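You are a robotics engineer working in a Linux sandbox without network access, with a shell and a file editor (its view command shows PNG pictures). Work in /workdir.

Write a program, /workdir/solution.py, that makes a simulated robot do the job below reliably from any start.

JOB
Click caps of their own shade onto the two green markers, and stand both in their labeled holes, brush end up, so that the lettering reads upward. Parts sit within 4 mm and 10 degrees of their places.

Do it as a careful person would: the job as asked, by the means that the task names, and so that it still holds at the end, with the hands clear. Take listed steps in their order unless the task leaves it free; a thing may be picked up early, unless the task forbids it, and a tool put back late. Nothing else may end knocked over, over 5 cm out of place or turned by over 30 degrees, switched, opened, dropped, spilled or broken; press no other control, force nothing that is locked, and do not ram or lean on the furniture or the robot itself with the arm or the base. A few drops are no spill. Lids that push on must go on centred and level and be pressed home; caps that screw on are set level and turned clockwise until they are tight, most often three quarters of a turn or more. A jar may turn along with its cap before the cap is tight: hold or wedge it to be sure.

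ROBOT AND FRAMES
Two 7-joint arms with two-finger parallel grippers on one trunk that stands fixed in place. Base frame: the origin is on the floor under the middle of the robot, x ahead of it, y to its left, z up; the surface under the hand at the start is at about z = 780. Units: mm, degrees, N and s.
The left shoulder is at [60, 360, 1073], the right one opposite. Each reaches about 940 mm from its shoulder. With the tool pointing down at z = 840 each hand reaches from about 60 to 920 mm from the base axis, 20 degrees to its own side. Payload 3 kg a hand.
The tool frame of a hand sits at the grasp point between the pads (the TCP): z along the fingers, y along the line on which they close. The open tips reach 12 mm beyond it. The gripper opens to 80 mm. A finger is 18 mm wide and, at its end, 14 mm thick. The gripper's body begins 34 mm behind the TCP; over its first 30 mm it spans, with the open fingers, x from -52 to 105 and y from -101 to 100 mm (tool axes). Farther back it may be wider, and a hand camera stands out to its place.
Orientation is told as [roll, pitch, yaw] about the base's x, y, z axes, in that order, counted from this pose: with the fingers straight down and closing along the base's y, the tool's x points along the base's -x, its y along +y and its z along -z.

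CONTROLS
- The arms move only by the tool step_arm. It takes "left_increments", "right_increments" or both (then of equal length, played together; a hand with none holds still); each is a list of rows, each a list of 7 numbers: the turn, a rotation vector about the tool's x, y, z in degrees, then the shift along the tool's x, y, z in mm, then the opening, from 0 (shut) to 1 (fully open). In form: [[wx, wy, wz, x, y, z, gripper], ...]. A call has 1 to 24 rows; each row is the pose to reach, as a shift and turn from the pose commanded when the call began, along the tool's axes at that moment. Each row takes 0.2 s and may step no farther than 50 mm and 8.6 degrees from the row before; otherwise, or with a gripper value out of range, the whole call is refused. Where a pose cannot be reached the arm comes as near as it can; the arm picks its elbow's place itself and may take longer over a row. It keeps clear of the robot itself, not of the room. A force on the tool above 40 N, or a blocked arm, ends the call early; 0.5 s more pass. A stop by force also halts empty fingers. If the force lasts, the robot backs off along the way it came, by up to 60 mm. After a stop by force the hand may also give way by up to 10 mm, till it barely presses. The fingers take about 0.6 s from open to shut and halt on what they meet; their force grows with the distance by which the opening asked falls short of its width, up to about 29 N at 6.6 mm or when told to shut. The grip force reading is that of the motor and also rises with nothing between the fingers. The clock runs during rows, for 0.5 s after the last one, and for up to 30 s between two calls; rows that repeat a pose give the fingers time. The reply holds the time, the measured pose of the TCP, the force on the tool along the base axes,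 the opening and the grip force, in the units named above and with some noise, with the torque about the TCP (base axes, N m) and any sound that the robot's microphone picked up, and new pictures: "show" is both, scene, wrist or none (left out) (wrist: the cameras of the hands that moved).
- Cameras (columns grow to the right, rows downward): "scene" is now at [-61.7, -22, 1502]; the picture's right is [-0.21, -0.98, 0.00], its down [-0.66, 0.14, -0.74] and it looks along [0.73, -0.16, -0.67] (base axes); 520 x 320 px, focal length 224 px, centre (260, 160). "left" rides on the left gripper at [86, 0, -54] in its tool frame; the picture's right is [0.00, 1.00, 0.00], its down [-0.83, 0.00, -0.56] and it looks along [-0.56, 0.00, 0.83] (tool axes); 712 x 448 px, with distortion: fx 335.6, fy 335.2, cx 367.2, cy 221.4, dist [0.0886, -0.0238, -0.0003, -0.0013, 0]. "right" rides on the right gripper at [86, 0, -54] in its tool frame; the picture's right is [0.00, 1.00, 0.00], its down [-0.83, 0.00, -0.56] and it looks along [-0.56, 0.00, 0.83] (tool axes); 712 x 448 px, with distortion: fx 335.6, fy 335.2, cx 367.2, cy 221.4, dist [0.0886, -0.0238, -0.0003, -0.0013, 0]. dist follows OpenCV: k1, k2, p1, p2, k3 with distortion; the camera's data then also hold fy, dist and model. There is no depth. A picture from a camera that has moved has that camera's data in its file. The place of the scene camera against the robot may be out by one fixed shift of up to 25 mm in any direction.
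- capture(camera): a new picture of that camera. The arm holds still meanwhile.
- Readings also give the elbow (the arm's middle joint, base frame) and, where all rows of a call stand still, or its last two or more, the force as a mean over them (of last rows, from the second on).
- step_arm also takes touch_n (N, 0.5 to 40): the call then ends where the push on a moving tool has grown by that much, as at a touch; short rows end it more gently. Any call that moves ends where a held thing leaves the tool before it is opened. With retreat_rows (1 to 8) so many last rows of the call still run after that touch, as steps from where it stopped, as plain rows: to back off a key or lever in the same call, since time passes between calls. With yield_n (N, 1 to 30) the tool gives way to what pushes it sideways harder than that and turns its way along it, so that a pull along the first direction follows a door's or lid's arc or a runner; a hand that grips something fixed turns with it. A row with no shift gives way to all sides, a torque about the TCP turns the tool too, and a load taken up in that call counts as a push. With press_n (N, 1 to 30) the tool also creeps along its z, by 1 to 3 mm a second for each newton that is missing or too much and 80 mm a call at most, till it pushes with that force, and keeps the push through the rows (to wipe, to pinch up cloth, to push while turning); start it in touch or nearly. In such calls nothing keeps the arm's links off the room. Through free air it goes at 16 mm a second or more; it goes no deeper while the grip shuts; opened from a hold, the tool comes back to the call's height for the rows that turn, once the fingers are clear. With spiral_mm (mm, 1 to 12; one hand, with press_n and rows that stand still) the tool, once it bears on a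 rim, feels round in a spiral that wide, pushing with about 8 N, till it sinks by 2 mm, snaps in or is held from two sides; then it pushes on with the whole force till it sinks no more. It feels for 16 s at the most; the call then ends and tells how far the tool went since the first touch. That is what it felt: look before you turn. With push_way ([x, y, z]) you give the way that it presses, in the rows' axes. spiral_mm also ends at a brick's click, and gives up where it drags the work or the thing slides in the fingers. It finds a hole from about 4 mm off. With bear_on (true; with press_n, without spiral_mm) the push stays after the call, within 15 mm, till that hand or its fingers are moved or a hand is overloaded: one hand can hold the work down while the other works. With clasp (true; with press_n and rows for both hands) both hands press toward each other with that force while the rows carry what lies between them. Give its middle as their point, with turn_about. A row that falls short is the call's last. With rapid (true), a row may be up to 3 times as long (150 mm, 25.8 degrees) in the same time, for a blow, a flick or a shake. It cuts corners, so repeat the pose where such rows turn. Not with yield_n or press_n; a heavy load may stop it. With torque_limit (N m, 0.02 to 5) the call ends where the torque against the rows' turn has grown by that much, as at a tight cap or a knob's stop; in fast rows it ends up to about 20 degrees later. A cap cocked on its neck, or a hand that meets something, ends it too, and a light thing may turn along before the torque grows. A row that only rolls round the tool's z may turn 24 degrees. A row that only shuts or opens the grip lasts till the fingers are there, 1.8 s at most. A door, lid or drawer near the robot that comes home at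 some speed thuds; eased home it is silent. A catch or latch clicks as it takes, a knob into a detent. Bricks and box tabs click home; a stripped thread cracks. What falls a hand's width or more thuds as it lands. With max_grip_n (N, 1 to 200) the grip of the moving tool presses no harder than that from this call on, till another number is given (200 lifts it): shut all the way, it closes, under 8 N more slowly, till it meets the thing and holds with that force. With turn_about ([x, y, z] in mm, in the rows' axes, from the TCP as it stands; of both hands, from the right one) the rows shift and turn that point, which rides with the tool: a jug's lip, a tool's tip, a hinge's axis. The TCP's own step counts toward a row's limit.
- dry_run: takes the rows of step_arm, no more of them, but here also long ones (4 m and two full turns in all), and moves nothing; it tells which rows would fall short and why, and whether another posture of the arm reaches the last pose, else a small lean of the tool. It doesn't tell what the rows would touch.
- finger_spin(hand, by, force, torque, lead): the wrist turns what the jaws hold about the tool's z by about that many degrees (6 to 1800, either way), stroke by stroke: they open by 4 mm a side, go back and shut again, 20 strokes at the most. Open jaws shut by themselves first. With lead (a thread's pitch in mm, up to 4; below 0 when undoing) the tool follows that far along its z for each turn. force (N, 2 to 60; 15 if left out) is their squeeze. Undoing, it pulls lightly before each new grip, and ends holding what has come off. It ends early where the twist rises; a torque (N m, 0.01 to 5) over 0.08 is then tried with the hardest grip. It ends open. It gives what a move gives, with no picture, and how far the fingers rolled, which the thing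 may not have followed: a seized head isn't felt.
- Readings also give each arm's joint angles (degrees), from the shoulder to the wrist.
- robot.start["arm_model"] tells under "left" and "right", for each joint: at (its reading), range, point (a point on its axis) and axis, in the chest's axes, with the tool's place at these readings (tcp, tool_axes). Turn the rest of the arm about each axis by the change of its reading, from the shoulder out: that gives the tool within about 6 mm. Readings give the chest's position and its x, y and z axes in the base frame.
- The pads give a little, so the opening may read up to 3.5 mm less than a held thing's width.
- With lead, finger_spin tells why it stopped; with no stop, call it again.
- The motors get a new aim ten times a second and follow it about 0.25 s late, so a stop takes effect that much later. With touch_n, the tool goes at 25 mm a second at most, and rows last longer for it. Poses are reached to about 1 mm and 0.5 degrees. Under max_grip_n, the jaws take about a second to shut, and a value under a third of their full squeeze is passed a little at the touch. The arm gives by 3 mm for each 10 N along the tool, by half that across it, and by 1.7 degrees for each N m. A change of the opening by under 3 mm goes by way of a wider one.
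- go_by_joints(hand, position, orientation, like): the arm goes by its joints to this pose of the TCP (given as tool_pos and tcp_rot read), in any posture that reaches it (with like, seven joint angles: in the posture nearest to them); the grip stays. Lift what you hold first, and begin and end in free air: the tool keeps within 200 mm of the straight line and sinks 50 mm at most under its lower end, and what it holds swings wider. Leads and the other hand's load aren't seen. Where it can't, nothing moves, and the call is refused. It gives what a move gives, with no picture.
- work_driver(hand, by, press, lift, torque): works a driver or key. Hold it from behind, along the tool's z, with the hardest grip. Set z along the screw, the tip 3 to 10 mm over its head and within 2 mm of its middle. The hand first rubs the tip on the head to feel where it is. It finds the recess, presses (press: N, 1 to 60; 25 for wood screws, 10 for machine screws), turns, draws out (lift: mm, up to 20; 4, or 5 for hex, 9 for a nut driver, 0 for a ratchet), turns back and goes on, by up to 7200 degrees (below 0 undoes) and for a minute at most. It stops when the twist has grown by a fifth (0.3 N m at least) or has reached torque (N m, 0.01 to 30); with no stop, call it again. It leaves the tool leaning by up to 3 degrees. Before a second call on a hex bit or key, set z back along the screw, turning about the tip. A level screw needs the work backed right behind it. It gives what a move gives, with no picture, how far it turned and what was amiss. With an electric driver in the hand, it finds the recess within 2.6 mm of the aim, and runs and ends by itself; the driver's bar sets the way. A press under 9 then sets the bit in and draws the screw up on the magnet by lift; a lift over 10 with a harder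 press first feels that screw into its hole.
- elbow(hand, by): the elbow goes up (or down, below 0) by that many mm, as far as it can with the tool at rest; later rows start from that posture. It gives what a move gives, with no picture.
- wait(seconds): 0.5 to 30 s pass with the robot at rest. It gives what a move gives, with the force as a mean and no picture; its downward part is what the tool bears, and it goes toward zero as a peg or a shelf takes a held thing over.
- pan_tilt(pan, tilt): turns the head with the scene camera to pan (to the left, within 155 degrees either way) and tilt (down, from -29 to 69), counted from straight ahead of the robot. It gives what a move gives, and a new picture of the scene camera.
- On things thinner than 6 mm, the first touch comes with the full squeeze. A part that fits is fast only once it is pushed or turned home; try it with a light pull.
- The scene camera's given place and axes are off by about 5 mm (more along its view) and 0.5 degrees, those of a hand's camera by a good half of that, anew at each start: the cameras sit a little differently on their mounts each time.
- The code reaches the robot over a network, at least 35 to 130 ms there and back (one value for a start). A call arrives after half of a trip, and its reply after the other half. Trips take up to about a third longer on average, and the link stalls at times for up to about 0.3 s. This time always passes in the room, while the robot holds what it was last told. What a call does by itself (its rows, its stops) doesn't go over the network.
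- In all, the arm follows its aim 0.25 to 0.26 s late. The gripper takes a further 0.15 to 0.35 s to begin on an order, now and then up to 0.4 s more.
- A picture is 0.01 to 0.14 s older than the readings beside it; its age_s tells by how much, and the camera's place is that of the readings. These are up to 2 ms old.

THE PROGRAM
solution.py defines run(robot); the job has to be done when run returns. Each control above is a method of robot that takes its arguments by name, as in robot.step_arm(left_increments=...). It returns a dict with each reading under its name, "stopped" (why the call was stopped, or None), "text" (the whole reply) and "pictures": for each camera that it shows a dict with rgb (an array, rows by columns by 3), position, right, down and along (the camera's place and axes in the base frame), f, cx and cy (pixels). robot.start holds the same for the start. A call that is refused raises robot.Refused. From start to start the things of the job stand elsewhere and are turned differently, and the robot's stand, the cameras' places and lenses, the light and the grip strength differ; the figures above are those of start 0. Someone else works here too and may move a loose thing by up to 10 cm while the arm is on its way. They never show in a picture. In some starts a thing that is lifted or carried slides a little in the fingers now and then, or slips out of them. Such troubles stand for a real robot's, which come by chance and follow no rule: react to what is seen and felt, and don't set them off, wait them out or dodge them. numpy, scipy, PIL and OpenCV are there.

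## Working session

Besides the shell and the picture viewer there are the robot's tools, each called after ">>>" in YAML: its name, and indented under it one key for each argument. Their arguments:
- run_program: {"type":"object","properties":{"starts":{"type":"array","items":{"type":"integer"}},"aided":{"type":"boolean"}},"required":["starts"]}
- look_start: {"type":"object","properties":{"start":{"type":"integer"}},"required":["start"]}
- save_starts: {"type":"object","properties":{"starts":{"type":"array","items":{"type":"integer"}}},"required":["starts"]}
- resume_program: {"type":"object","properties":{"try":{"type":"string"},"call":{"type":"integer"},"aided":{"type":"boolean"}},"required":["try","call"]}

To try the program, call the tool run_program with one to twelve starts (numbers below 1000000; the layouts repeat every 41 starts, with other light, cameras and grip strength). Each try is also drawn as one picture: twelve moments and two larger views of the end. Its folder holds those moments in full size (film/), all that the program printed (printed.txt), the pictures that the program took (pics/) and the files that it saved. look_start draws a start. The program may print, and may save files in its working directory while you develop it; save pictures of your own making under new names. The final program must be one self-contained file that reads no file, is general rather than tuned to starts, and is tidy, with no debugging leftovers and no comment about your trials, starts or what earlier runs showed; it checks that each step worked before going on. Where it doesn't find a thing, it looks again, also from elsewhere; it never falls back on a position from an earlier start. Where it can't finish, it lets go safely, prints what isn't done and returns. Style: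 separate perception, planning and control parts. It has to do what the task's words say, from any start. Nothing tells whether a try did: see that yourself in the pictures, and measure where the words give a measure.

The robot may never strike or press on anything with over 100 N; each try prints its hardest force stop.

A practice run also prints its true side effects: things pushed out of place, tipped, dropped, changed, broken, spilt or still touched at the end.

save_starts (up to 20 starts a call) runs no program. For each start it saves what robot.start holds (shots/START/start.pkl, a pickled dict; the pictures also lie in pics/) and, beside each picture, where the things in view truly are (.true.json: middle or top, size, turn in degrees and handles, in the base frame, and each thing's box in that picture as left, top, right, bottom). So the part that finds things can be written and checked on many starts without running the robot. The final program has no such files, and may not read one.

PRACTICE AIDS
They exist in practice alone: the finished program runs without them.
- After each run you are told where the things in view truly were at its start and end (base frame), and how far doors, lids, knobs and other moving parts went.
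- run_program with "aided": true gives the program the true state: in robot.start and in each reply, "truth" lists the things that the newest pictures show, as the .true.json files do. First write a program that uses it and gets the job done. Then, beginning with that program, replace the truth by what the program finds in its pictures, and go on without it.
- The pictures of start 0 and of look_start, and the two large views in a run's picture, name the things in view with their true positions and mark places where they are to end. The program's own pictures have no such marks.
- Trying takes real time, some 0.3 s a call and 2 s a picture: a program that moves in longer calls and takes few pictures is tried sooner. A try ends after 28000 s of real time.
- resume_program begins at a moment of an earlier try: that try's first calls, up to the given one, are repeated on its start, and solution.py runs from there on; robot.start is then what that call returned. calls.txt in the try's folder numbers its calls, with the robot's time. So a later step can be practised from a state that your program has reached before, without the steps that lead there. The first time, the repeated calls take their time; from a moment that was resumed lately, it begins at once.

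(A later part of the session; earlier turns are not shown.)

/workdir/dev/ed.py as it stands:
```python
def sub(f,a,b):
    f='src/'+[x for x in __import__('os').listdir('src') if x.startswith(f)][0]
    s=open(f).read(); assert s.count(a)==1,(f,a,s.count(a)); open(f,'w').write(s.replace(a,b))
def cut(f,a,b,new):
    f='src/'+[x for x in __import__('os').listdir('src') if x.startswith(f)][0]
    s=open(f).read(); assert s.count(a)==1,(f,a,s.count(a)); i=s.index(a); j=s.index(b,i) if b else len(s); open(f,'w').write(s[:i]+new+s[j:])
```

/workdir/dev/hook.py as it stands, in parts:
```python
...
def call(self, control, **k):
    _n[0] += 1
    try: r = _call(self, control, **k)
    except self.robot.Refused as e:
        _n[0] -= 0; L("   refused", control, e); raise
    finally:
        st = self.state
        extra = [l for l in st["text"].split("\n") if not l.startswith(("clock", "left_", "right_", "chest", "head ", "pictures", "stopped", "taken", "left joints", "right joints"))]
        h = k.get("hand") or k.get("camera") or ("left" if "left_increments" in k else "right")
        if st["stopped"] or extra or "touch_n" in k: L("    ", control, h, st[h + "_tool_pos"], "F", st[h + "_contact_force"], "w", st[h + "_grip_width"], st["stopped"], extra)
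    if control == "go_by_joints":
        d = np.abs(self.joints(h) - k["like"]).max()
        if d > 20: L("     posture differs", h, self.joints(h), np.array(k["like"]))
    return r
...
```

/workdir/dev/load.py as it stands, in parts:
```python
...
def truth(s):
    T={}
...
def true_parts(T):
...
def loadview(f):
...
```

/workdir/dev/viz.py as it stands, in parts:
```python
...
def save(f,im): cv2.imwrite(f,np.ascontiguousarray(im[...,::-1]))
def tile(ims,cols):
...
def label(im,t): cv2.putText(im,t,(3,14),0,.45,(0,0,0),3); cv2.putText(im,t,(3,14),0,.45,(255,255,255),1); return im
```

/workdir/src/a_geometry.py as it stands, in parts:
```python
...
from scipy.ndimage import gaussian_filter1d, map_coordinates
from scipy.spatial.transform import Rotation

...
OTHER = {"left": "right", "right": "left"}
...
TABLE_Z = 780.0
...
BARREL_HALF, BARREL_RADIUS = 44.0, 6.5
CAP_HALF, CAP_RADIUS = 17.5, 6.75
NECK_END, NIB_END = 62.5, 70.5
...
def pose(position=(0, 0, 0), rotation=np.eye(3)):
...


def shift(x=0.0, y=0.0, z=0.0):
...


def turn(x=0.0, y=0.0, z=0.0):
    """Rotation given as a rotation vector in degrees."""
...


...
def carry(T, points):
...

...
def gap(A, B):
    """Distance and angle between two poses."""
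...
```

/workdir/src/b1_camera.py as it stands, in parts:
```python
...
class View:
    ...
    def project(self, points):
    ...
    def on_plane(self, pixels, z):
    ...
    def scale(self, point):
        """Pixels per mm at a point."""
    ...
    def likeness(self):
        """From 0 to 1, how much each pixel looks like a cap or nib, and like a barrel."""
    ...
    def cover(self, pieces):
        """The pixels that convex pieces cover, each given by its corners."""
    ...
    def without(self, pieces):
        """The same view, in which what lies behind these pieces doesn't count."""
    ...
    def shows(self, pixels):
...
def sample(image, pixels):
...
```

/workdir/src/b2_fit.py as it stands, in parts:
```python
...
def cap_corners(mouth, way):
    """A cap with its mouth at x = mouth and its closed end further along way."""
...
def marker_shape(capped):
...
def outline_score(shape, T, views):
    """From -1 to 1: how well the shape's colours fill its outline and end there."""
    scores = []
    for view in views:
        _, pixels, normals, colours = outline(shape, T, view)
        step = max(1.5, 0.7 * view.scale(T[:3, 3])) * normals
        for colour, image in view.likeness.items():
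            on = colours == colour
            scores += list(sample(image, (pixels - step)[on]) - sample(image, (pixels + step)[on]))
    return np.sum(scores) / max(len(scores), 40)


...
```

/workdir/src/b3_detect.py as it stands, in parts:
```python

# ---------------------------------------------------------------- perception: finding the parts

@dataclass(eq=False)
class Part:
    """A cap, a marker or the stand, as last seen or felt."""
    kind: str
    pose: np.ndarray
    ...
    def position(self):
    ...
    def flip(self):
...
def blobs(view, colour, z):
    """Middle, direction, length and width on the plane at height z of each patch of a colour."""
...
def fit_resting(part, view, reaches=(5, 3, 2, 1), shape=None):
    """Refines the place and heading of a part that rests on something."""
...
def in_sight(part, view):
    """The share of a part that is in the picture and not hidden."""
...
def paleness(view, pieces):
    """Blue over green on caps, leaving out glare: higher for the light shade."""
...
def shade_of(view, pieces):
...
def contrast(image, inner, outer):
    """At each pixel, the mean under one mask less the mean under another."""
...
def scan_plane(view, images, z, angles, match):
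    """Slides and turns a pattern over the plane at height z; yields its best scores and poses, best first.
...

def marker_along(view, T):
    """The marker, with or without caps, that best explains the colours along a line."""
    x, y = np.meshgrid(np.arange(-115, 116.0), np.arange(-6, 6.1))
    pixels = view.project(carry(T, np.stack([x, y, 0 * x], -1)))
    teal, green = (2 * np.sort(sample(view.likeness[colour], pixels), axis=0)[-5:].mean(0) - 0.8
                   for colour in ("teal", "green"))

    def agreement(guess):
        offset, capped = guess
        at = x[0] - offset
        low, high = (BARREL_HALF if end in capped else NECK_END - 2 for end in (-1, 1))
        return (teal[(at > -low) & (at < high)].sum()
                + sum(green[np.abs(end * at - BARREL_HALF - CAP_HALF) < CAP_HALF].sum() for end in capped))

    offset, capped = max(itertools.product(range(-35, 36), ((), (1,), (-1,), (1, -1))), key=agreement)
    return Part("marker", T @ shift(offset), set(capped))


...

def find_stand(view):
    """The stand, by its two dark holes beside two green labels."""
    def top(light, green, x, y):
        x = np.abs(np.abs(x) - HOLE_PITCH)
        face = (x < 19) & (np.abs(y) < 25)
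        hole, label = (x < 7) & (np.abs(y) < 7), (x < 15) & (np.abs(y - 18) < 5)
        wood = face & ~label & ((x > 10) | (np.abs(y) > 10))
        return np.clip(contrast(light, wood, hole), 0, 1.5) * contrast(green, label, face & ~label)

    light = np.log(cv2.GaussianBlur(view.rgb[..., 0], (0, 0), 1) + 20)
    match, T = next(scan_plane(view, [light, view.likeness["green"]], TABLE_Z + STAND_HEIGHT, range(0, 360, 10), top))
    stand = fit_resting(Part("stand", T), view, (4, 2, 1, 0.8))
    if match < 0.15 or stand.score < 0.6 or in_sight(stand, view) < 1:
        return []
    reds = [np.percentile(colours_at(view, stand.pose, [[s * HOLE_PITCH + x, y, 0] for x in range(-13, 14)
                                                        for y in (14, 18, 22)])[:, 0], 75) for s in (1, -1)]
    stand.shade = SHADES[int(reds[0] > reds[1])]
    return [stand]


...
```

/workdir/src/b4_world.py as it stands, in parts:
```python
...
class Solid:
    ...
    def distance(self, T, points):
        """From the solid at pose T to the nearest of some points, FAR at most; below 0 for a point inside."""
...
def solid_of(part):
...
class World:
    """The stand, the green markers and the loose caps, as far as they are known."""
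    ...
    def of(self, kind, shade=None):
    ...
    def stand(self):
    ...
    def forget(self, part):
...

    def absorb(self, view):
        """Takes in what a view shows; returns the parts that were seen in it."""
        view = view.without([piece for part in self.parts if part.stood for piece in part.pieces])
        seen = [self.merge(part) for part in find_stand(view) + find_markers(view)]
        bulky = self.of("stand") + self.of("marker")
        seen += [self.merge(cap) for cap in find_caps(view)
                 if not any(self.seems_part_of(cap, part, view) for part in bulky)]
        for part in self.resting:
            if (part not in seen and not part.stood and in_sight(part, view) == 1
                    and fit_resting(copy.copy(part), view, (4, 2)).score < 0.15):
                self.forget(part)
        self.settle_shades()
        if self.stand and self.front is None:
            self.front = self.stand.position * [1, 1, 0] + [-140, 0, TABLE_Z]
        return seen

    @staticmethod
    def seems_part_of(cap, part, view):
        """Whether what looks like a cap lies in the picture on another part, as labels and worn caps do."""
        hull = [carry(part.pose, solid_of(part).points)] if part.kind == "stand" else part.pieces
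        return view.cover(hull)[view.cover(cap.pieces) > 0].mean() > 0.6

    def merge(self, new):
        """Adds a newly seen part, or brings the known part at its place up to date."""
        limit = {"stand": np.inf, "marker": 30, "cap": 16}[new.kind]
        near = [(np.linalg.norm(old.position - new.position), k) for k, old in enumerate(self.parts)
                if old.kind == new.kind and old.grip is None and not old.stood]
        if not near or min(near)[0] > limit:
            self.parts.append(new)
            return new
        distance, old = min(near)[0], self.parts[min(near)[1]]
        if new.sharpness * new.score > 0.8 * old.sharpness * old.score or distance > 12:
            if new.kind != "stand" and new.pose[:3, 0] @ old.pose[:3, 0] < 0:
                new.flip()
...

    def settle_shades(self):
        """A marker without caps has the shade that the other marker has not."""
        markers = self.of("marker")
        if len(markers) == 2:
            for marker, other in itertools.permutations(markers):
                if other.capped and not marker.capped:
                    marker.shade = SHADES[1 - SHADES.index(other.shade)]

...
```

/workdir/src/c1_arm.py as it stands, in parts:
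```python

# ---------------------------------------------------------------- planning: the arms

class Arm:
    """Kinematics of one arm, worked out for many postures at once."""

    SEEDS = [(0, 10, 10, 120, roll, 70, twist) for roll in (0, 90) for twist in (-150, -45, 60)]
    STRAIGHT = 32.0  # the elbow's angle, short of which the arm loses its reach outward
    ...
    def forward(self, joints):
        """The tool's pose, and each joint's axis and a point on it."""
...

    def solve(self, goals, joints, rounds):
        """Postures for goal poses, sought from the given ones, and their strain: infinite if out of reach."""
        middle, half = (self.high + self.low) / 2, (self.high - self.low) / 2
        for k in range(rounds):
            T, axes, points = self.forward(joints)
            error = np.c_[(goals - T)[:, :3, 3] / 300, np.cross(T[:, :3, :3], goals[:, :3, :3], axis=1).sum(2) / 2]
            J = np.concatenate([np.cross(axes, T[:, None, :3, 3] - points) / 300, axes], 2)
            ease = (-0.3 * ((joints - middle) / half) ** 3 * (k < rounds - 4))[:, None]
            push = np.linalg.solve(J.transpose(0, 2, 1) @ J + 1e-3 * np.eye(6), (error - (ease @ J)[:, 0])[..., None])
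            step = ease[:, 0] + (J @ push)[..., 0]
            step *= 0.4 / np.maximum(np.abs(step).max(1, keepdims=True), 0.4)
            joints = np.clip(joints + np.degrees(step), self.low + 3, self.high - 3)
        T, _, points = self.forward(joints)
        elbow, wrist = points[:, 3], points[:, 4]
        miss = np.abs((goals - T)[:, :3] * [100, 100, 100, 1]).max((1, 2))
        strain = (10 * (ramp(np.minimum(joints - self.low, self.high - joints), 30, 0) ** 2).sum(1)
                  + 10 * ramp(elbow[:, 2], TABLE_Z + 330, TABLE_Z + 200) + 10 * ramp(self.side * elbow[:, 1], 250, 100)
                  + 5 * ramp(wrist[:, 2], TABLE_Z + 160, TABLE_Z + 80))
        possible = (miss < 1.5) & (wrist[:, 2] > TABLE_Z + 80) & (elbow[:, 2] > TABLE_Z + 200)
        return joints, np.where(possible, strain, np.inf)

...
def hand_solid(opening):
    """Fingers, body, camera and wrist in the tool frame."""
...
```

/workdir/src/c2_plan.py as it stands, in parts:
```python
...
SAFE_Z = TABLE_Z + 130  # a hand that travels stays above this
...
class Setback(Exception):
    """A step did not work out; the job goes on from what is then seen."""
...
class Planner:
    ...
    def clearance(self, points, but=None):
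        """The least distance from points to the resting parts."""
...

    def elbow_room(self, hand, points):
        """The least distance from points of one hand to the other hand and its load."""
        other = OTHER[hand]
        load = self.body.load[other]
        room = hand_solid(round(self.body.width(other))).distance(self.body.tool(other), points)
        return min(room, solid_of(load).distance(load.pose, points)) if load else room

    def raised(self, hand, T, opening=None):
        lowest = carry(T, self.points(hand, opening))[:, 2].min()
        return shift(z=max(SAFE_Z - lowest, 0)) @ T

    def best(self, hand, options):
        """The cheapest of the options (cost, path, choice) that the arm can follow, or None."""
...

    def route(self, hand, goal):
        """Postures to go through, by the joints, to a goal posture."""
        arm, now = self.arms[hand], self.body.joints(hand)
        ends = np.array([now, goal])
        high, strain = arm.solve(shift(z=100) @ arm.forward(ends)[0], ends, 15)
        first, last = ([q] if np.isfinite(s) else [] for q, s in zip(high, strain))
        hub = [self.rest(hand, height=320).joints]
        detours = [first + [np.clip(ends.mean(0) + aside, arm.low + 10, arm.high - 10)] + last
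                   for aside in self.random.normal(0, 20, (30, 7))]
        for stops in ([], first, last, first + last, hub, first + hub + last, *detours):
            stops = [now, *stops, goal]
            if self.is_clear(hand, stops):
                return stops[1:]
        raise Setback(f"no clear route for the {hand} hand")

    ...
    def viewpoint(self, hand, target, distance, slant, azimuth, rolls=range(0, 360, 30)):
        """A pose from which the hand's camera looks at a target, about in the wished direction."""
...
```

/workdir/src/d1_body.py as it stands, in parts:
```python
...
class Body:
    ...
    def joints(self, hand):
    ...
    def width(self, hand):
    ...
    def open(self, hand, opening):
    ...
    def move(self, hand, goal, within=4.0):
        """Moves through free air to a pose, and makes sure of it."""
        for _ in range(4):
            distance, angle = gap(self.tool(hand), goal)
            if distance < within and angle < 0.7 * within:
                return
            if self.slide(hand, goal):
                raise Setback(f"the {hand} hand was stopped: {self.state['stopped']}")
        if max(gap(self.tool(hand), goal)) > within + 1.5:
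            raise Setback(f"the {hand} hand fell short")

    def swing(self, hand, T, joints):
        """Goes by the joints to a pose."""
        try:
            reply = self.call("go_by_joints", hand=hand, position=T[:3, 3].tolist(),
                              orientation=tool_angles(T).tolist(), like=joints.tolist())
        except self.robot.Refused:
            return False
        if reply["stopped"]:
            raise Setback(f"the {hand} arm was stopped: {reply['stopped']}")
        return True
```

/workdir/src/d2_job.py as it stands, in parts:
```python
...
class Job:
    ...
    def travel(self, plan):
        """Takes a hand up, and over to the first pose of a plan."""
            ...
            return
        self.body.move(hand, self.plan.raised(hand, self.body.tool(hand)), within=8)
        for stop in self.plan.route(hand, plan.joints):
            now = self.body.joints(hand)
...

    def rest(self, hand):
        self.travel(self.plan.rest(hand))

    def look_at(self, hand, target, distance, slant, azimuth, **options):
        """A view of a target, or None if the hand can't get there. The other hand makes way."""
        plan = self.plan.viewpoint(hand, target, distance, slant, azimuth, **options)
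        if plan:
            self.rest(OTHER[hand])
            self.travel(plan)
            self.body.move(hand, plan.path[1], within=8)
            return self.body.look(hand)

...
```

```bash
cd /workdir && cat > /tmp/e.py <<'EOF'
exec(open('dev/ed.py').read())
sub('c1','''    def solve(self, goals, joints, rounds):''','''    def limbs(self, joints):
        """For each posture, the centres of a chain of balls that covers the arm from the shoulder to the wrist."""
        points = self.forward(joints)[2]
        return np.concatenate([np.linspace(points[:, a], points[:, b], count, axis=1)
                               for a, b, count in ((1, 3, 5), (3, 5, 8), (5, 6, 2))], 1)

    def solve(self, goals, joints, rounds):''')
sub('c1','''# ---------------------------------------------------------------- planning: the arms

''','''# ---------------------------------------------------------------- planning: the arms

LIMB_RADIUS = 75.0


''')
cut('c2','    def elbow_room(','    def raised(','''    def elbow_room(self, hand, points, limbs=None):
        """The least distance from points of one hand, and from its arm if given, to the other arm and its load."""
        other = OTHER[hand]
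        their_limbs = self.arms[other].limbs(self.body.joints(other)[None])[0]
        load, tool = self.body.load[other], self.body.tool(other)
        rooms = [hand_solid(round(self.body.width(other))).distance(tool, points),
                 cdist(points, their_limbs).min() - LIMB_RADIUS]
        if load:
            rooms.append(solid_of(load).distance(load.pose, points))
        if limbs is not None:
            rooms += [cdist(limbs, their_limbs).min() - 2 * LIMB_RADIUS,
                      cdist(limbs, carry(tool, self.points(other))).min() - LIMB_RADIUS]
        return min(rooms)

''')
cut('c2','    def route(','    def rest(','''    def route(self, hand, goal, passed_over=0):
        """Postures to go through, by the joints, to a goal posture. The first few clear routes may be passed over."""
        arm, now = self.arms[hand], self.body.joints(hand)
        ends = np.array([now, goal])
        high, strain = arm.solve(shift(z=100) @ arm.forward(ends)[0], ends, 15)
        first, last = ([q] if np.isfinite(s) else [] for q, s in zip(high, strain))
        hub = [self.rest(hand, height=320).joints]
        detours = [first + [np.clip(ends.mean(0) + aside, arm.low + 10, arm.high - 10)] + last
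                   for aside in self.random.normal(0, 20, (30, 7))]
        routes = ([now, *stops, goal] for stops in ([], first, last, first + last, hub, first + hub + last, *detours))
        for stops in itertools.islice((stops for stops in routes if self.is_clear(hand, stops)), passed_over, None):
            return np.vstack([np.linspace(a, b, 2 + int(np.abs(a - b).max() / 130))[1:]
                              for a, b in zip(stops, stops[1:])])
        raise Setback(f"no clear route for the {hand} hand")

    def is_clear(self, hand, stops):
        postures = np.vstack([np.linspace(a, b, 3 + int(np.abs(a - b).max() / 8)) for a, b in zip(stops, stops[1:])])
        points, margins = self.points(hand), []
        for T, limbs in zip(self.arms[hand].forward(postures)[0], self.arms[hand].limbs(postures)):
            at = carry(T, points)
            margins.append([at[:, 2].min() - SAFE_Z + 15, limbs[:, 2].min() - SAFE_Z - 50, self.clearance(at) - 30,
                            self.elbow_room(hand, at, limbs) - 40])
        margins = np.array(margins)
        return np.all(margins > np.minimum(margins[[0, -1]].min(0), 0) - 5)

''')
sub('a_','from scipy.spatial.transform','from scipy.spatial.distance import cdist\nfrom scipy.spatial.transform')
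cut('d2','        for stop in self.plan.route(','    def rest(','''        for refusals in range(4):
            route = self.plan.route(hand, plan.joints, 2 * refusals)
            if all(self.body.swing(hand, T, joints) for T, joints in zip(arm.forward(route)[0], route)):
                return
        raise Setback(f"the {hand} arm finds no way")

''')
sub('d2','''        plan = self.plan.viewpoint(hand, target, distance, slant, azimuth, **options)
        if plan:
            self.rest(OTHER[hand])
''','''        self.rest(OTHER[hand])
        plan = self.plan.viewpoint(hand, target, distance, slant, azimuth, **options)
        if plan:
''')
sub('d1','''                raise Setback(f"the {hand} hand was stopped: {self.state['stopped']}")
''','''                raise Setback(f"the {hand} hand was stopped: {self.state['stopped']}")
            if "other arm" in self.state["text"]:
                break
''')
sub('d1','"""Goes by the joints to a pose."""','"""Goes by the joints to a pose; returns whether the robot found a way."""')
EOF
python3 /tmp/e.py && sed -i 's/"taken", "left joints"/"taken", "stops so far", "left joints"/' dev/hook.py && cat t_plan.py && OMP_NUM_THREADS=1 python3 -c "
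exec(open('dev/load.py').read())
st=pickle.load(open('shots/0/start.pkl','rb')); a=Arm(st,'left'); q=np.array([st['left_joint angles']]); print(a.forward(q)[2]); print(a.forward(q)[0][0,:3,3])"
```

```text
exec(open('dev/load.py').read())
class Fake: pass
def put(job,h,T,q,w=None):
    s=job.body.state; s[h+'_tool_pos']=T[:3,3]; s[h+'_tcp_rot']=tool_angles(T); s[h+'_joint angles']=q
    if w is not None: s[h+'_grip_width']=w
    if job.body.load[h]: job.body.load[h].pose=T@job.body.load[h].grip
def go(job,pl,what):
    if pl is None: print('   NONE',what); return False
    try: n=len(job.plan.route(pl.hand,pl.joints))
    except Setback as e: n='X'
    if V or n not in(1,2) or pl.cost>15: print('  ',what,pl.hand,round(pl.cost,1),'stops',n,pl.joints.round(),pl.path[-1][:3,3].round(),tool_angles(pl.path[-1]).round())
    put(job,pl.hand,pl.path[0],pl.joints); return True
def pick(job,h,p,**k):
    go(job,job.plan.rest(OTHER[h]),'rest')
    pl=job.plan.grasp(h,p,**k)
    if not go(job,pl,'grasp '+p.kind): return False
    p.grip=squared(inverse(pl.path[2])@p.pose); job.body.load[h]=p; put(job,h,pl.path[0],pl.joints,13); return True
V=len(sys.argv)>3
for s in range(int(sys.argv[1]),int(sys.argv[2])):
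    t0=time.time()
    r=Fake(); r.start=pickle.load(open(f'shots/{s}/start.pkl','rb')); job=Job(r); w=job.world; w.parts=true_parts(truth(s))
    job.body.mount={h:cal[s,h][0] for h in HANDS}; w.front=w.stand.position*[1,1,0]+[-140,0,TABLE_Z]
    print(s,w.stand.position,w.missing())
    for sh in SHADES:
        m=w.of('marker',sh)[0]
        while m.open_ends:
            ch=[(job.ease(h,m)+job.ease(OTHER[h],c),h,k) for h in HANDS for k,c in enumerate(w.of('cap',sh))]
            c,h,k=min(ch)
            if job.holder(m): c,h,k=min(x for x in ch if x[1]==job.holder(m))
            if not np.isfinite(c): print('   no assignment',sh,ch,[x.position for x in w.of('cap',sh)],m.position); break
            cap=w.of('cap',sh)[k]
            if not job.holder(m): pick(job,h,m)
            pick(job,OTHER[h],cap)
            pl=job.plan.meeting(h); e=pl[0].choice if pl else m.open_ends[0]
            if pl is None: print('   NO MEETING',m.grip,cap.grip)
            else: go(job,job.plan.rest(OTHER[h]),'rest'); go(job,pl[0],'still'); go(job,pl[1],'moving')
            w.parts.remove(job.body.unload(OTHER[h])); m.capped.add(e); go(job,job.plan.rest(OTHER[h]),'rest')
        h=job.holder(m)
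        if h:
            g=np.mgrid[200:900:5,-500:500:5].reshape(2,-1).T; g=np.c_[g,np.full(len(g),780)]
            pl=job.plan.laying(h,(g,np.zeros(len(g),bool)),'left'); go(job,pl,'lay'); job.body.unload(h); m.pose=pl.choice.pose
    for sh in SHADES[::-1]:
        m=w.of('marker',sh)[0]
        if m.open_ends or not pick(job,'left',m,to_stand=True): continue
        pl=job.plan.standing('left')
        if go(job,pl,'stand'):
            put(job,'left',pl.path[1],pl.joints)
            across=job.body.tool('left')[:3,1]; target=(m.position+w.hole(sh)[:3,3])/2
            go(job,job.plan.watching('right'),'watch')
            m.pose=pl.choice; m.stood=True
        job.body.unload('left')
    print('   t',round(time.time()-t0,1))
[[[  60.   359.9 1072.8]
  [  60.   359.9 1072.8]
  [  75.8  357.8 1388.4]
  [ 156.2  339.8 1384.2]
  [ 517.1  258.5 1252.1]
  [ 517.1  258.5 1252.1]
  [ 602.9  239.1 1145.1]]]
[ 602.9  239.1 1045.1]
```

```bash
cd /workdir && cat > /tmp/e.py <<'EOF'
exec(open('dev/ed.py').read())
sub('c1','''        return np.concatenate([np.linspace(points[:, a], points[:, b], count, axis=1)
                               for a, b, count in ((1, 3, 5), (3, 5, 8), (5, 6, 2))], 1)''','''        return np.concatenate([np.linspace(points[:, a], points[:, b], 8, axis=1) for a, b in ((1, 3), (3, 5))], 1)''')
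EOF
python3 /tmp/e.py; (OMP_NUM_THREADS=1 python3 t_plan.py 0 8 > /tmp/p1.txt 2>&1 &) ; OMP_NUM_THREADS=1 python3 t_plan.py 8 16 > /tmp/p2.txt 2>&1; sleep 5; cat /tmp/p1.txt /tmp/p2.txt | cut -c1-170
```

```text
8 [610. 212. 826.] []
   stand left 2.1 stops 3 [ -16.   11.   12.  121.   63.   72. -128.] [610. 289. 928.] [  0. -60. -90.]
   t 18.9
9 [510. 262. 826.] []
   still left 5.6 stops 3 [  -7.   21.   28.  125.   75.   89. -143.] [ 453.    6. 1015.] [-120.  -90.    0.]
   t 14.9
10 [660. 262. 826.] []
   no assignment dark [(np.float64(inf), 'left', 0), (np.float64(inf), 'right', 0)] [array([674., 163., 797.])] [787.2 179.9 786. ]
   grasp cap left 27.3 stops 2 [   2.   55.   18.   57.  -16.   70. -168.] [823. 200. 794.] [  0.   0. 174.]
   t 11.5
11 [560. 162. 826.] []
   grasp marker left 2.7 stops 3 [ 18.  -5.  26. 152. -63.  21. -78.] [385.  42. 796.] [  0.  30. 180.]
   stand left 2.0 stops 3 [  -9.    3.   11.  131.   68.   68. -129.] [560. 239. 928.] [  0. -60. -90.]
   t 15.1
12 [610. 262. 826.] []
   stand left 1.7 stops 3 [ -19.   12.   10.  119.   60.   76. -130.] [610. 339. 928.] [  0. -60. -90.]
   t 15.4
13 [560. 112. 826.] []
   grasp marker left 2.3 stops 3 [ 19.  -3.  27. 150. -62.  22. -77.] [385.  27. 796.] [  0.  30. 180.]
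   stand left 1.9 stops 3 [  -5.    4.   14.  131.   72.   63. -128.] [560. 189. 928.] [  0. -60. -90.]
   t 15.4
14 [610. 312. 826.] []
   still left 5.6 stops 3 [  -5.   12.   26.  136.  105.   75. -150.] [ 500.    6. 1015.] [-90. -90.   0.]
   lay right 6.4 stops 3 [   9.   17.   39.  125.  -15.   43. -122.] [435.  52. 793.] [  0.   0. 180.]
   stand left 1.8 stops 3 [ -22.   14.    7.  116.   56.   80. -131.] [610. 389. 927.] [  0. -60. -90.]
   t 17.5
15 [610. 212. 826.] []
   stand left 2.1 stops 3 [ -16.   11.   12.  121.   63.   72. -128.] [610. 289. 928.] [  0. -60. -90.]
   t 20.1
```

```bash
cd /workdir && cat > t_views.py <<'EOF'
exec(open('dev/load.py').read())
import re,os
def alltruth(run):
    s=int(re.search(r'start(\d+)',run).group(1)); T=truth(s%41) if s%41<40 else {}
    for f in sorted(glob.glob(run+'/v*.pkl'))[:6]:
        t=pickle.load(open(f,'rb'))['truth']
        if t: T.update({x['name']:x for x in (t['things'] if isinstance(t,dict) else t)})
    return true_parts(T)
if __name__=='__main__':
  kinds=sys.argv[1].split(',')
  for run in sys.argv[2:]:
    TP=alltruth(run)
    for f in sorted(glob.glob(run+'/v*.pkl')):
        if not any(k in f for k in kinds): continue
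        v,d=loadview(f); t0=time.time(); w=World(); P=w.absorb(v); out=[]
        used=set()
        for p in P:
            c=[(np.linalg.norm(p.position-t.position),k) for k,t in enumerate(TP) if t.kind==p.kind]
            e,k=min(c); t=TP[k]
            if e>12 or k in used: out.append(f'FALSE({p.kind} {p.shade} {p.position.round()} up{int(p.upright)} c{sorted(p.capped)} s{p.score:.2f} x{p.sharpness:.1f})'); continue
            used.add(k); q=copy.copy(p)
            if q.kind!='stand' and q.pose[:3,0]@t.pose[:3,0]<0: q.flip()
            a=np.degrees(np.arccos(min(1,q.pose[:3,0]@t.pose[:3,0])))
            bad=(q.capped!=t.capped)*'!CAPPED'+(bool(q.shade) and q.shade!=t.shade)*'!SHADE'
            ex=''
            if q.kind!='stand' and q.sharpness>1.5: ex=f' l{(read_grooves if q.kind=="cap" else read_lettering)(q,v):.2f}'
            if q.kind=='cap': ex+=f' p{paleness(v,q.pieces):.2f}'
            out.append(f'{t.shade[0]}{t.kind[0].upper()} {e:.1f} {a:.0f}° s{p.score:.2f} x{p.sharpness:.1f}{ex}{bad}')
        for k,t in enumerate(TP):
            if k not in used and in_sight(t,v)==1 and v.scale(t.position)>1.0: out.append(f'MISS({t.shade[0]}{t.kind[0].upper()} x{v.scale(t.position):.1f} s{fit_resting(copy.copy(t),v).score:.2f})')
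        print(run[-7:],os.path.basename(f)[1:9],' | '.join(out))
EOF
OMP_NUM_THREADS=1 python3 t_views.py survey runs/012_start{2,7,16} > /tmp/p1.txt 2>&1 & OMP_NUM_THREADS=1 python3 t_views.py survey runs/012_start{25,31,36} > /tmp/p2.txt 2>&1; wait; cat /tmp/p1.txt /tmp/p2.txt
```

```text
_start2 003_left dS 0.6 0° s0.97 x1.4 | dM 7.6 0° s0.65 x1.1 | FALSE(marker dark [781.  37. 788.] up0 c[1] s0.65 x1.1) | dC 1.3 0° s0.99 x1.2 p0.35 | lC 0.8 0° s0.97 x1.2 p0.57
_start2 006_righ lC 0.7 2° s0.91 x1.0 p0.56 | FALSE(cap dark [732.  58. 787.] up0 c[] s0.67 x1.1) | dC 0.6 0° s0.97 x1.2 p0.32 | lC 1.1 1° s0.94 x1.2 p0.57 | MISS(lM x1.2 s0.31)
_start2 009_left FALSE(marker dark [807.  27. 788.] up0 c[] s0.48 x1.3) | FALSE(marker dark [807.  27. 788.] up0 c[] s0.48 x1.3) | FALSE(marker dark [807.  27. 788.] up0 c[] s0.48 x1.3) | lC 1.1 1° s0.92 x1.3 p0.61 | FALSE(cap dark [732.  59. 787.] up0 c[] s0.69 x1.5) | MISS(dM x1.3 s0.78)
_start2 012_righ lC 0.9 1° s0.86 x1.3 p0.54
_start7 003_left dS 0.4 0° s0.96 x1.6 | FALSE(marker dark [648.  93. 788.] up0 c[1] s0.55 x1.2) | FALSE(marker dark [648.  93. 788.] up0 c[1] s0.55 x1.2) | lC 2.3 0° s0.99 x1.1 p0.57 | lC 1.0 4° s0.81 x1.2 p0.56 | dC 1.3 0° s0.98 x1.5 p0.36 | MISS(dM x1.2 s0.81)
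_start7 006_righ lM 2.7 1° s0.82 x1.3 | lC 1.8 5° s0.62 x1.2 p0.55
_start7 009_left lC 1.4 0° s0.95 x1.4 p0.57
_start7 012_righ 
start16 003_left dS 0.4 0° s0.96 x1.5 | lC 2.0 1° s0.98 x1.1 p0.57 | FALSE(cap dark [638.  83. 787.] up0 c[] s0.86 x1.3) | dC 1.1 0° s0.99 x1.4 p0.39
start16 006_righ lM 2.9 0° s0.80 x1.3 | lC 2.1 0° s0.91 x1.1 p0.56
start16 009_left lC 1.8 0° s0.98 x1.4 p0.59 | lC 1.4 3° s0.64 x1.5 l0.90 p0.58
start16 012_righ 
start25 003_left dS 0.6 0° s0.96 x1.3 | dM 2.2 1° s0.62 x1.0 | lC 0.5 1° s0.99 x1.1 p0.55 | dC 0.7 0° s1.00 x1.2 p0.33
start25 006_righ 
start25 009_left dM 1.7 1° s0.69 x1.2 | lC 1.1 0° s0.98 x1.1 p0.56 | lC 0.5 0° s0.98 x1.5 p0.58 | dC 0.9 0° s0.83 x1.7 l0.00 p0.37
start25 012_righ lM 2.8 0° s0.65 x1.4
start31 003_left dS 0.4 0° s0.96 x1.4 | lC 0.8 1° s0.98 x1.0 p0.57 | lC 1.4 1° s0.98 x1.1 p0.57 | FALSE(cap dark [702.  27. 798.] up1 c[] s0.80 x1.2) | dC 1.0 0° s1.00 x1.3 p0.37
start31 006_righ FALSE(marker dark [ 695. -310.  788.] up0 c[1] s0.31 x1.2) | lC 0.9 0° s0.95 x1.1 p0.56 | FALSE(cap dark [710.  22. 787.] up0 c[] s0.74 x1.1) | dC 0.9 0° s0.99 x1.3 p0.34 | MISS(lM x1.2 s0.41)
start31 009_left dM 1.6 0° s0.55 x1.4 | FALSE(marker dark [759. -14. 788.] up0 c[1] s0.55 x1.4) | lC 1.0 0° s0.98 x1.2 p0.57 | lC 1.2 1° s0.86 x1.6 l0.84 p0.56
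start31 012_righ lM 3.2 0° s0.77 x1.4
start36 003_left dS 0.7 0° s0.98 x1.4 | lC 2.2 0° s0.98 x1.0 p0.56 | FALSE(cap dark [695.  65. 787.] up0 c[] s0.82 x1.2) | dC 0.8 0° s0.99 x1.3 p0.39
start36 006_righ MISS(lM x1.2 s0.30)
start36 009_left lC 1.7 1° s0.98 x1.3 p0.56 | lC 1.5 1° s0.97 x1.5 l0.89 p0.59
start36 012_righ lM 3.8 0° s0.67 x1.5 l1.56
```

```bash
cd /workdir && cat > t_crop.py <<'EOF'
exec(open('t_views.py').read().split("if __name__")[0])
# t_crop.py out kind shade half k files : rectified crop round a true part with likeness maps
def crop(v,T,img,hx=110,hy=30,k=2):
    x,y=np.meshgrid(np.arange(-hx,hx,1/k),np.arange(hy,-hy,-1/k)); px=v.project(carry(T,np.stack([x,y,0*x],-1))).astype(np.float32)
    return cv2.remap(img,px[...,0],px[...,1],cv2.INTER_LINEAR)
ims=[]
for a in sys.argv[2:]:
    run,tag,sh=a.split(':'); run=glob.glob(f'runs/{run}')[0] if '_' in run else f'runs/012_start{run}'
    f=glob.glob(f'{run}/v{tag}*.pkl')[0]; v,d=loadview(f)
    t=[p for p in alltruth(run) if p.kind=='marker' and p.shade[0]==sh][0]
    L=np.dstack([v.hidden*120,v.likeness['green']*255,v.likeness['teal']*255]).astype(np.uint8)
    ims+=[label(crop(v,t.pose,np.clip(v.rgb*1.3,0,255).astype(np.uint8)),a),crop(v,t.pose,L)]
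save(sys.argv[1],tile(ims,4))
EOF
OMP_NUM_THREADS=1 python3 t_crop.py v/c.png 2:003:d 2:009:d 7:003:d 16:003:d 31:003:d 31:009:d 36:003:d 36:009:d 2:006:l 31:006:l 36:006:l 25:012:l 2:015:l 7:015:l 16:015:l 25:015:l
```

```text
(no output)
```

View /workdir/v/c.png

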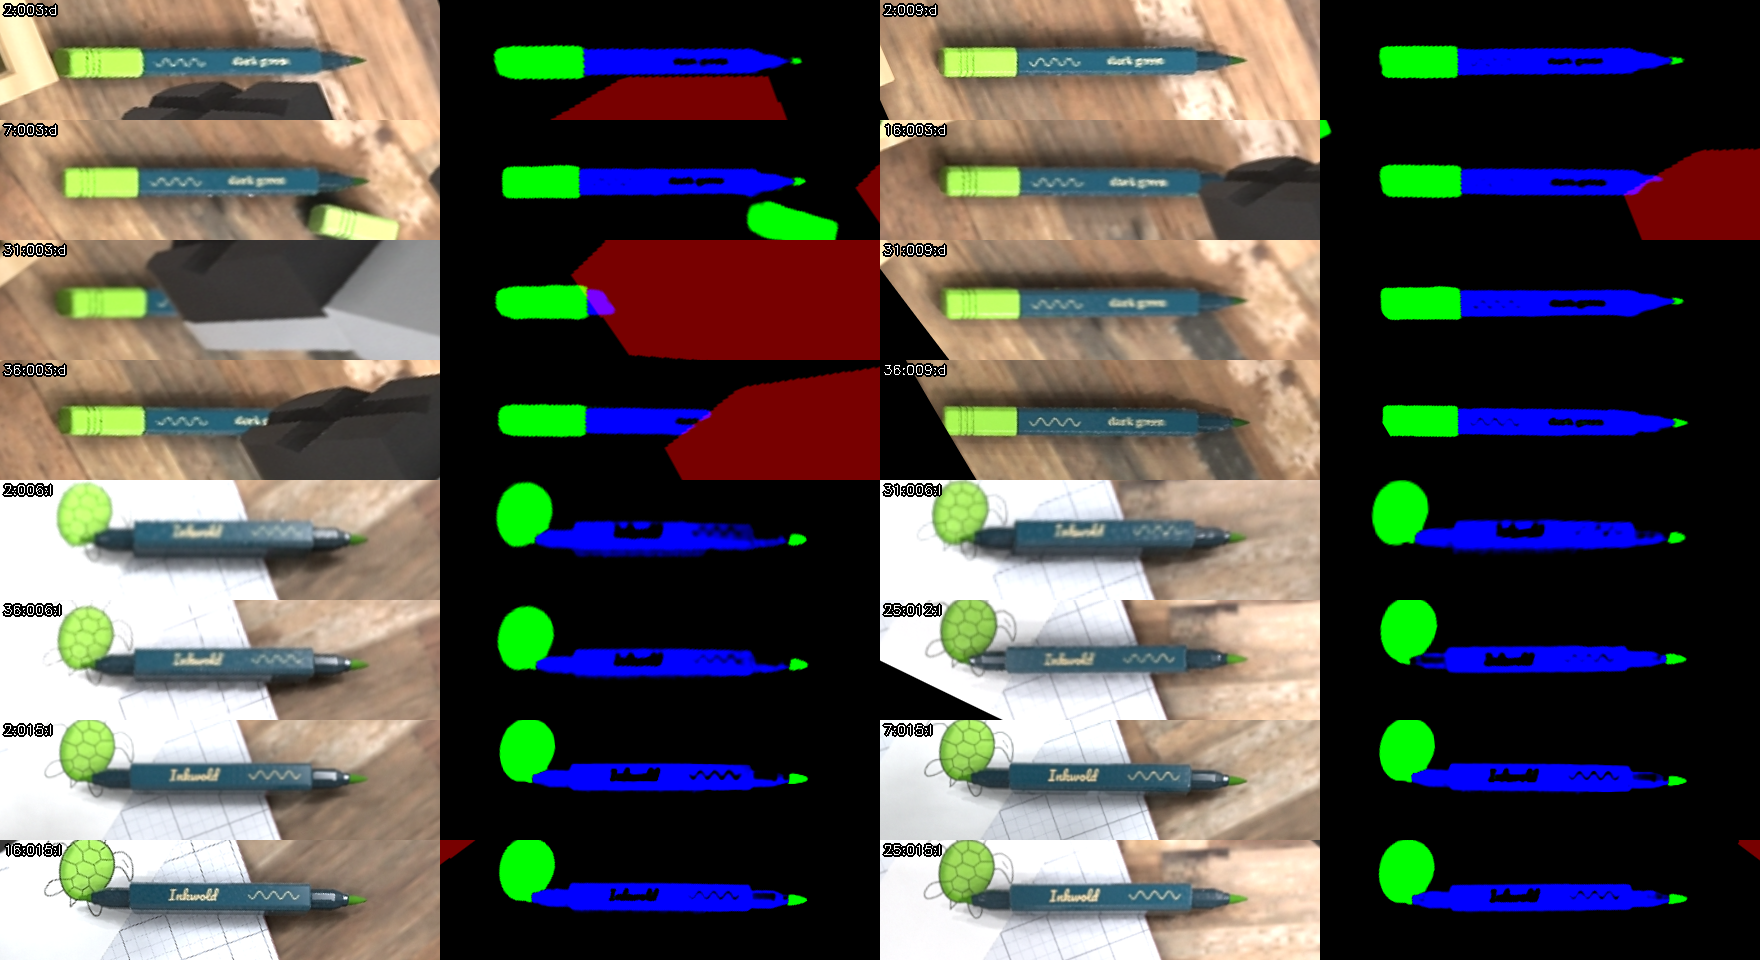

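```bash
cd /workdir && cat > /tmp/e.py <<'EOF'
exec(open('dev/ed.py').read())
cut('b3','def marker_along(','def find_stand(','''def markers_along(view, T):
    """The markers, with or without caps, that best explain the colours along a line."""
    x, y = np.meshgrid(np.arange(-115, 116.0), np.arange(-6, 6.1))
    pixels = view.project(carry(T, np.stack([x, y, 0 * x], -1)))
    teal, green = (2 * np.sort(sample(view.likeness[colour], pixels), axis=0)[-width:].mean(0) - 0.8
                   for colour, width in (("teal", 5), ("green", 10)))

    def agreement(offset, capped):
        at = x[0] - offset
        low, high = (BARREL_HALF if end in capped else NECK_END - 2 for end in (-1, 1))
        return (teal[(at > -low) & (at < high)].sum()
                + sum(green[np.abs(end * at - BARREL_HALF - CAP_HALF) < CAP_HALF].sum() for end in capped))

    guesses = [max((agreement(offset, capped), offset, capped) for offset in range(-35, 36))
               for capped in ((), (1,), (-1,), (1, -1))]
    return [Part("marker", T @ shift(offset), set(capped))
            for merit, offset, capped in guesses if merit > max(guesses)[0] - 20]


def overlap(view, pieces, others):
    """The share of some pieces that lies, in the picture, on others."""
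    mask = view.cover(pieces) > 0
    return view.cover(others)[mask].sum() / max(mask.sum(), 1)


def distinct(view, parts):
    """Of parts that explain the same pixels, those that fit best."""
    kept = []
    for part in sorted(parts, key=lambda p: -p.score):
        if all(overlap(view, part.pieces, other.pieces) < 0.3 for other in kept):
            kept.append(part)
    return kept


def find_markers(view):
    """Teal barrels with a green cap or a green nib at an end."""
    def bar(teal, x, y):
        flanks = [contrast(teal, (np.abs(x) < 44) & (np.abs(y) < 5), (np.abs(x) < 44) & (np.abs(y - side) < 3))
                  for side in (-14, 14)]
        return np.minimum(*flanks)

    fits, scan = [], scan_plane(view, [view.likeness["teal"]], TABLE_Z + BARREL_RADIUS + 1, range(0, 180, 9), bar)
    for match, T in itertools.islice(scan, 6):
        if match < 0.25:
            break
        barrel = fit_resting(Part("marker", T), view, (5, 3), marker_shape(())[:1])
        fits += [fit_resting(marker, view, (4, 3, 2, 1)) for marker in markers_along(view, barrel.pose)]
    found = []
    tips = [[[end * x, y, 0] for x in range(62, 72) for y in (-1, 0, 1)] for end in (1, -1)]
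    for marker in distinct(view, fits):
        green = np.sort(sample(view.likeness["green"], view.project(carry(marker.pose, tips))), axis=1)[:, -4]
        if marker.score > 0.4 and green.max() > 0.4 and in_sight(marker, view) == 1 and marker.sharpness > SHARP:
            if marker.capped:
                marker.shade = shade_of(view, [carry(marker.pose, cap_corners(end * BARREL_HALF, end))
                                               for end in marker.capped])
            found.append(marker)
    return found


def seems_loose(cap, view):
    """Whether all round a cap can be seen, and no barrel goes on from an end of it."""
    around = view.project(carry(cap.pose, cap_corners(CAP_HALF, -1) * [1.4, 2, 2]))
    beyond = [view.project(carry(cap.pose, [[end * (CAP_HALF + x), y, 0] for x in range(3, 30, 3) for y in (-4, 0, 4)]))
              for end in (1, -1)]
    return view.shows(around).all() and max(sample(view.likeness["teal"], pixels).mean() for pixels in beyond) < 0.6


def find_caps(view):
    """Green things with the outline of a lying or standing cap."""
    fits = []
    for middle, angle, length, width in blobs(view, "green", TABLE_Z + CAP_RADIUS):
        if not (12 < length < 100 and 8 < width < 55):
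            continue
        raised = view.on_plane(view.project(middle), TABLE_Z + CAP_HALF)[0]
        guesses = [shift(*middle) @ turn(z=angle + a) for a in (0, -25, 25, 90)]
        guesses += [shift(*raised) @ turn(z=a) @ turn(y=90) for a in (0, 30, 60)]
        if length > 50:
            guesses += [shift(*(s * (length / 2 - 14) * turn(z=angle)[:3, 0])) @ T for T in guesses for s in (-1, 1)]
        fits += [fit_resting(Part("cap", T), view, (6, 3, 1.5, 1)) for T in guesses]
    found = [cap for cap in distinct(view, fits) if cap.score > 0.6 and cap.sharpness > SHARP and seems_loose(cap, view)]
    for cap in found:
        cap.shade = shade_of(view, cap.pieces)
    return found


''')
sub('b3','''# ---------------------------------------------------------------- perception: finding the parts

''','''# ---------------------------------------------------------------- perception: finding the parts

SHARP = 0.95  # pixels per mm that it takes to tell markers and caps from other things


''')
sub('b2','''        step = max(1.5, 0.7 * view.scale(T[:3, 3])) * normals
        for colour, image in view.likeness.items():
            on = colours == colour
''','''        for colour, image in view.likeness.items():
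            on = colours == colour
            step = max(1.5, {"green": 0.8, "teal": 1.6}[colour] * view.scale(T[:3, 3])) * normals
''')
cut('b4','    def absorb(','    def settle_shades(','''    def absorb(self, view):
        """Takes in what a view shows; returns the parts that were seen in it."""
        view = view.without([piece for part in self.parts if part.stood for piece in part.pieces])
        seen = [self.merge(part, view) for part in find_stand(view) + find_markers(view)]
        labels = [carry(stand.pose, solid_of(stand).points) for stand in self.of("stand")]
        taken = labels + [piece for marker in seen for piece in marker.pieces]
        seen += [self.merge(cap, view) for cap in find_caps(view) if overlap(view, cap.pieces, taken) < 0.6]
        for part in self.resting:
            if part not in seen and not part.stood and in_sight(part, view) == 1 and view.scale(part.position) > SHARP:
                explained = overlap(view, part.pieces, [piece for other in seen for piece in other.pieces])
                if explained > 0.6 or fit_resting(copy.copy(part), view, (4, 2)).score < 0.2:
                    self.forget(part)
        self.settle_shades()
        if self.stand and self.front is None:
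            self.front = self.stand.position * [1, 1, 0] + [-140, 0, TABLE_Z]
        return seen

    def merge(self, new, view):
        """Adds a newly seen part, or brings the known part at its place up to date."""
        old = next((old for old in self.resting if old.kind == new.kind and not old.stood
                    and (new.kind == "stand" or overlap(view, new.pieces, old.pieces) > 0.3)), None)
        if old is None:
            self.parts.append(new)
            return new
        if new.sharpness * new.score > 0.8 * old.sharpness * old.score or gap(old.pose, new.pose)[0] > 12:
            if new.kind != "stand" and new.pose[:3, 0] @ old.pose[:3, 0] < 0:
                new.flip()
            old.lean *= new.pose[:3, 0] @ old.pose[:3, 0] > 0.9
            old.pose, old.capped, old.score, old.sharpness = new.pose, new.capped, new.score, new.sharpness
            old.shade = new.shade or old.shade
        return old

''')
EOF
python3 /tmp/e.py
cat > tv.sh <<'EOF'
#!/bin/bash
k=$1; shift; a=(); b=(); i=0
for r in "$@"; do if ((i++%2)); then a+=($r); else b+=($r); fi; done
OMP_NUM_THREADS=1 python3 t_views.py $k ${a[@]} > /tmp/p1.txt 2>&1 & OMP_NUM_THREADS=1 python3 t_views.py $k ${b[@]} > /tmp/p2.txt 2>&1; wait; cat /tmp/p1.txt /tmp/p2.txt
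EOF
chmod +x tv.sh; time ./tv.sh survey,calib runs/012_start* | grep -v ' $'
```

```text
_start2 000_left dS 1.4 0° s0.94 x0.9
_start2 000_righ dS 1.0 0° s0.91 x0.8
_start2 003_left dS 0.6 0° s0.97 x1.4 | dM 2.0 0° s0.76 x1.0 | dC 1.3 0° s0.99 x1.2 p0.35 | lC 0.8 0° s0.97 x1.2 p0.57
_start2 006_righ dC 0.6 0° s0.97 x1.2 p0.32 | lC 1.1 0° s0.94 x1.2 p0.57 | lC 0.7 2° s0.91 x1.0 p0.56 | MISS(lM x1.2 s0.38)
_start2 009_left dM 1.6 0° s0.83 x1.3 | lC 1.1 1° s0.92 x1.3 p0.61
_start2 012_righ lC 0.9 1° s0.85 x1.3 p0.54
start31 000_left dS 1.2 0° s0.94 x0.8
start31 003_left dS 0.4 0° s0.96 x1.4 | dC 1.0 0° s1.00 x1.3 p0.36 | lC 0.8 1° s0.98 x1.0 p0.57 | lC 1.4 1° s0.98 x1.1 p0.57
start31 006_righ lM 3.4 0° s0.45 x1.2 | dC 0.9 0° s0.99 x1.3 p0.34 | MISS(lC x1.1 s0.94)
start31 009_left dM 1.6 0° s0.78 x1.4 | lC 1.0 0° s0.98 x1.2 p0.57 | lC 1.2 1° s0.86 x1.6 l0.84 p0.56
start31 012_righ lM 3.2 0° s0.85 x1.4
_start7 000_left dS 0.8 0° s0.98 x1.0
_start7 000_righ dC 1.9 0° s0.93 x1.0 p0.30
_start7 003_left dS 0.4 0° s0.96 x1.6 | dM 1.8 0° s0.85 x1.2 | lC 2.3 0° s0.99 x1.1 p0.57 | dC 1.2 0° s0.98 x1.5 p0.36 | lC 1.1 4° s0.81 x1.2 p0.56
_start7 006_righ lM 2.7 1° s0.90 x1.3 | lC 1.7 5° s0.64 x1.2 p0.55
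_start7 009_left lC 1.4 0° s0.95 x1.4 p0.57
start16 000_left dS 0.6 0° s0.97 x1.0 | dC 1.1 0° s0.99 x1.0 p0.41
start16 000_righ lM 3.0 0° s0.76 x1.0 | dC 1.5 0° s0.95 x1.0 p0.33
start16 003_left dS 0.4 0° s0.96 x1.5 | dC 1.1 0° s0.99 x1.4 p0.39 | lC 2.0 1° s0.98 x1.1 p0.57
start16 006_righ lM 2.9 0° s0.88 x1.3 | lC 2.2 1° s0.91 x1.1 p0.56
start16 009_left lC 1.8 0° s0.98 x1.4 p0.59 | MISS(lC x1.5 s0.65)
start25 000_left dS 1.8 0° s0.93 x0.8
start25 003_left dS 0.6 0° s0.96 x1.3 | dM 2.2 1° s0.65 x1.0 | dC 0.7 0° s1.00 x1.2 p0.33 | lC 0.4 1° s0.99 x1.1 p0.55
start25 009_left dM 1.7 1° s0.81 x1.2 | lC 0.5 0° s0.98 x1.5 p0.58 | lC 1.1 0° s0.98 x1.1 p0.56 | dC 0.9 0° s0.82 x1.7 l0.00 p0.37
start25 012_righ lM 2.8 0° s0.82 x1.4
start36 000_left dS 1.3 0° s0.96 x0.8
start36 003_left dS 0.7 0° s0.98 x1.4 | dC 0.8 0° s0.99 x1.3 p0.39 | lC 2.2 0° s0.98 x1.0 p0.56
start36 006_righ lM 3.1 1° s0.43 x1.2
start36 009_left lC 1.7 1° s0.98 x1.3 p0.56 | lC 1.5 1° s0.97 x1.5 l0.89 p0.59
start36 012_righ lM 3.8 0° s0.87 x1.5 l1.56
real	1m8.845s
user	2m10.945s
sys	0m1.319s
```

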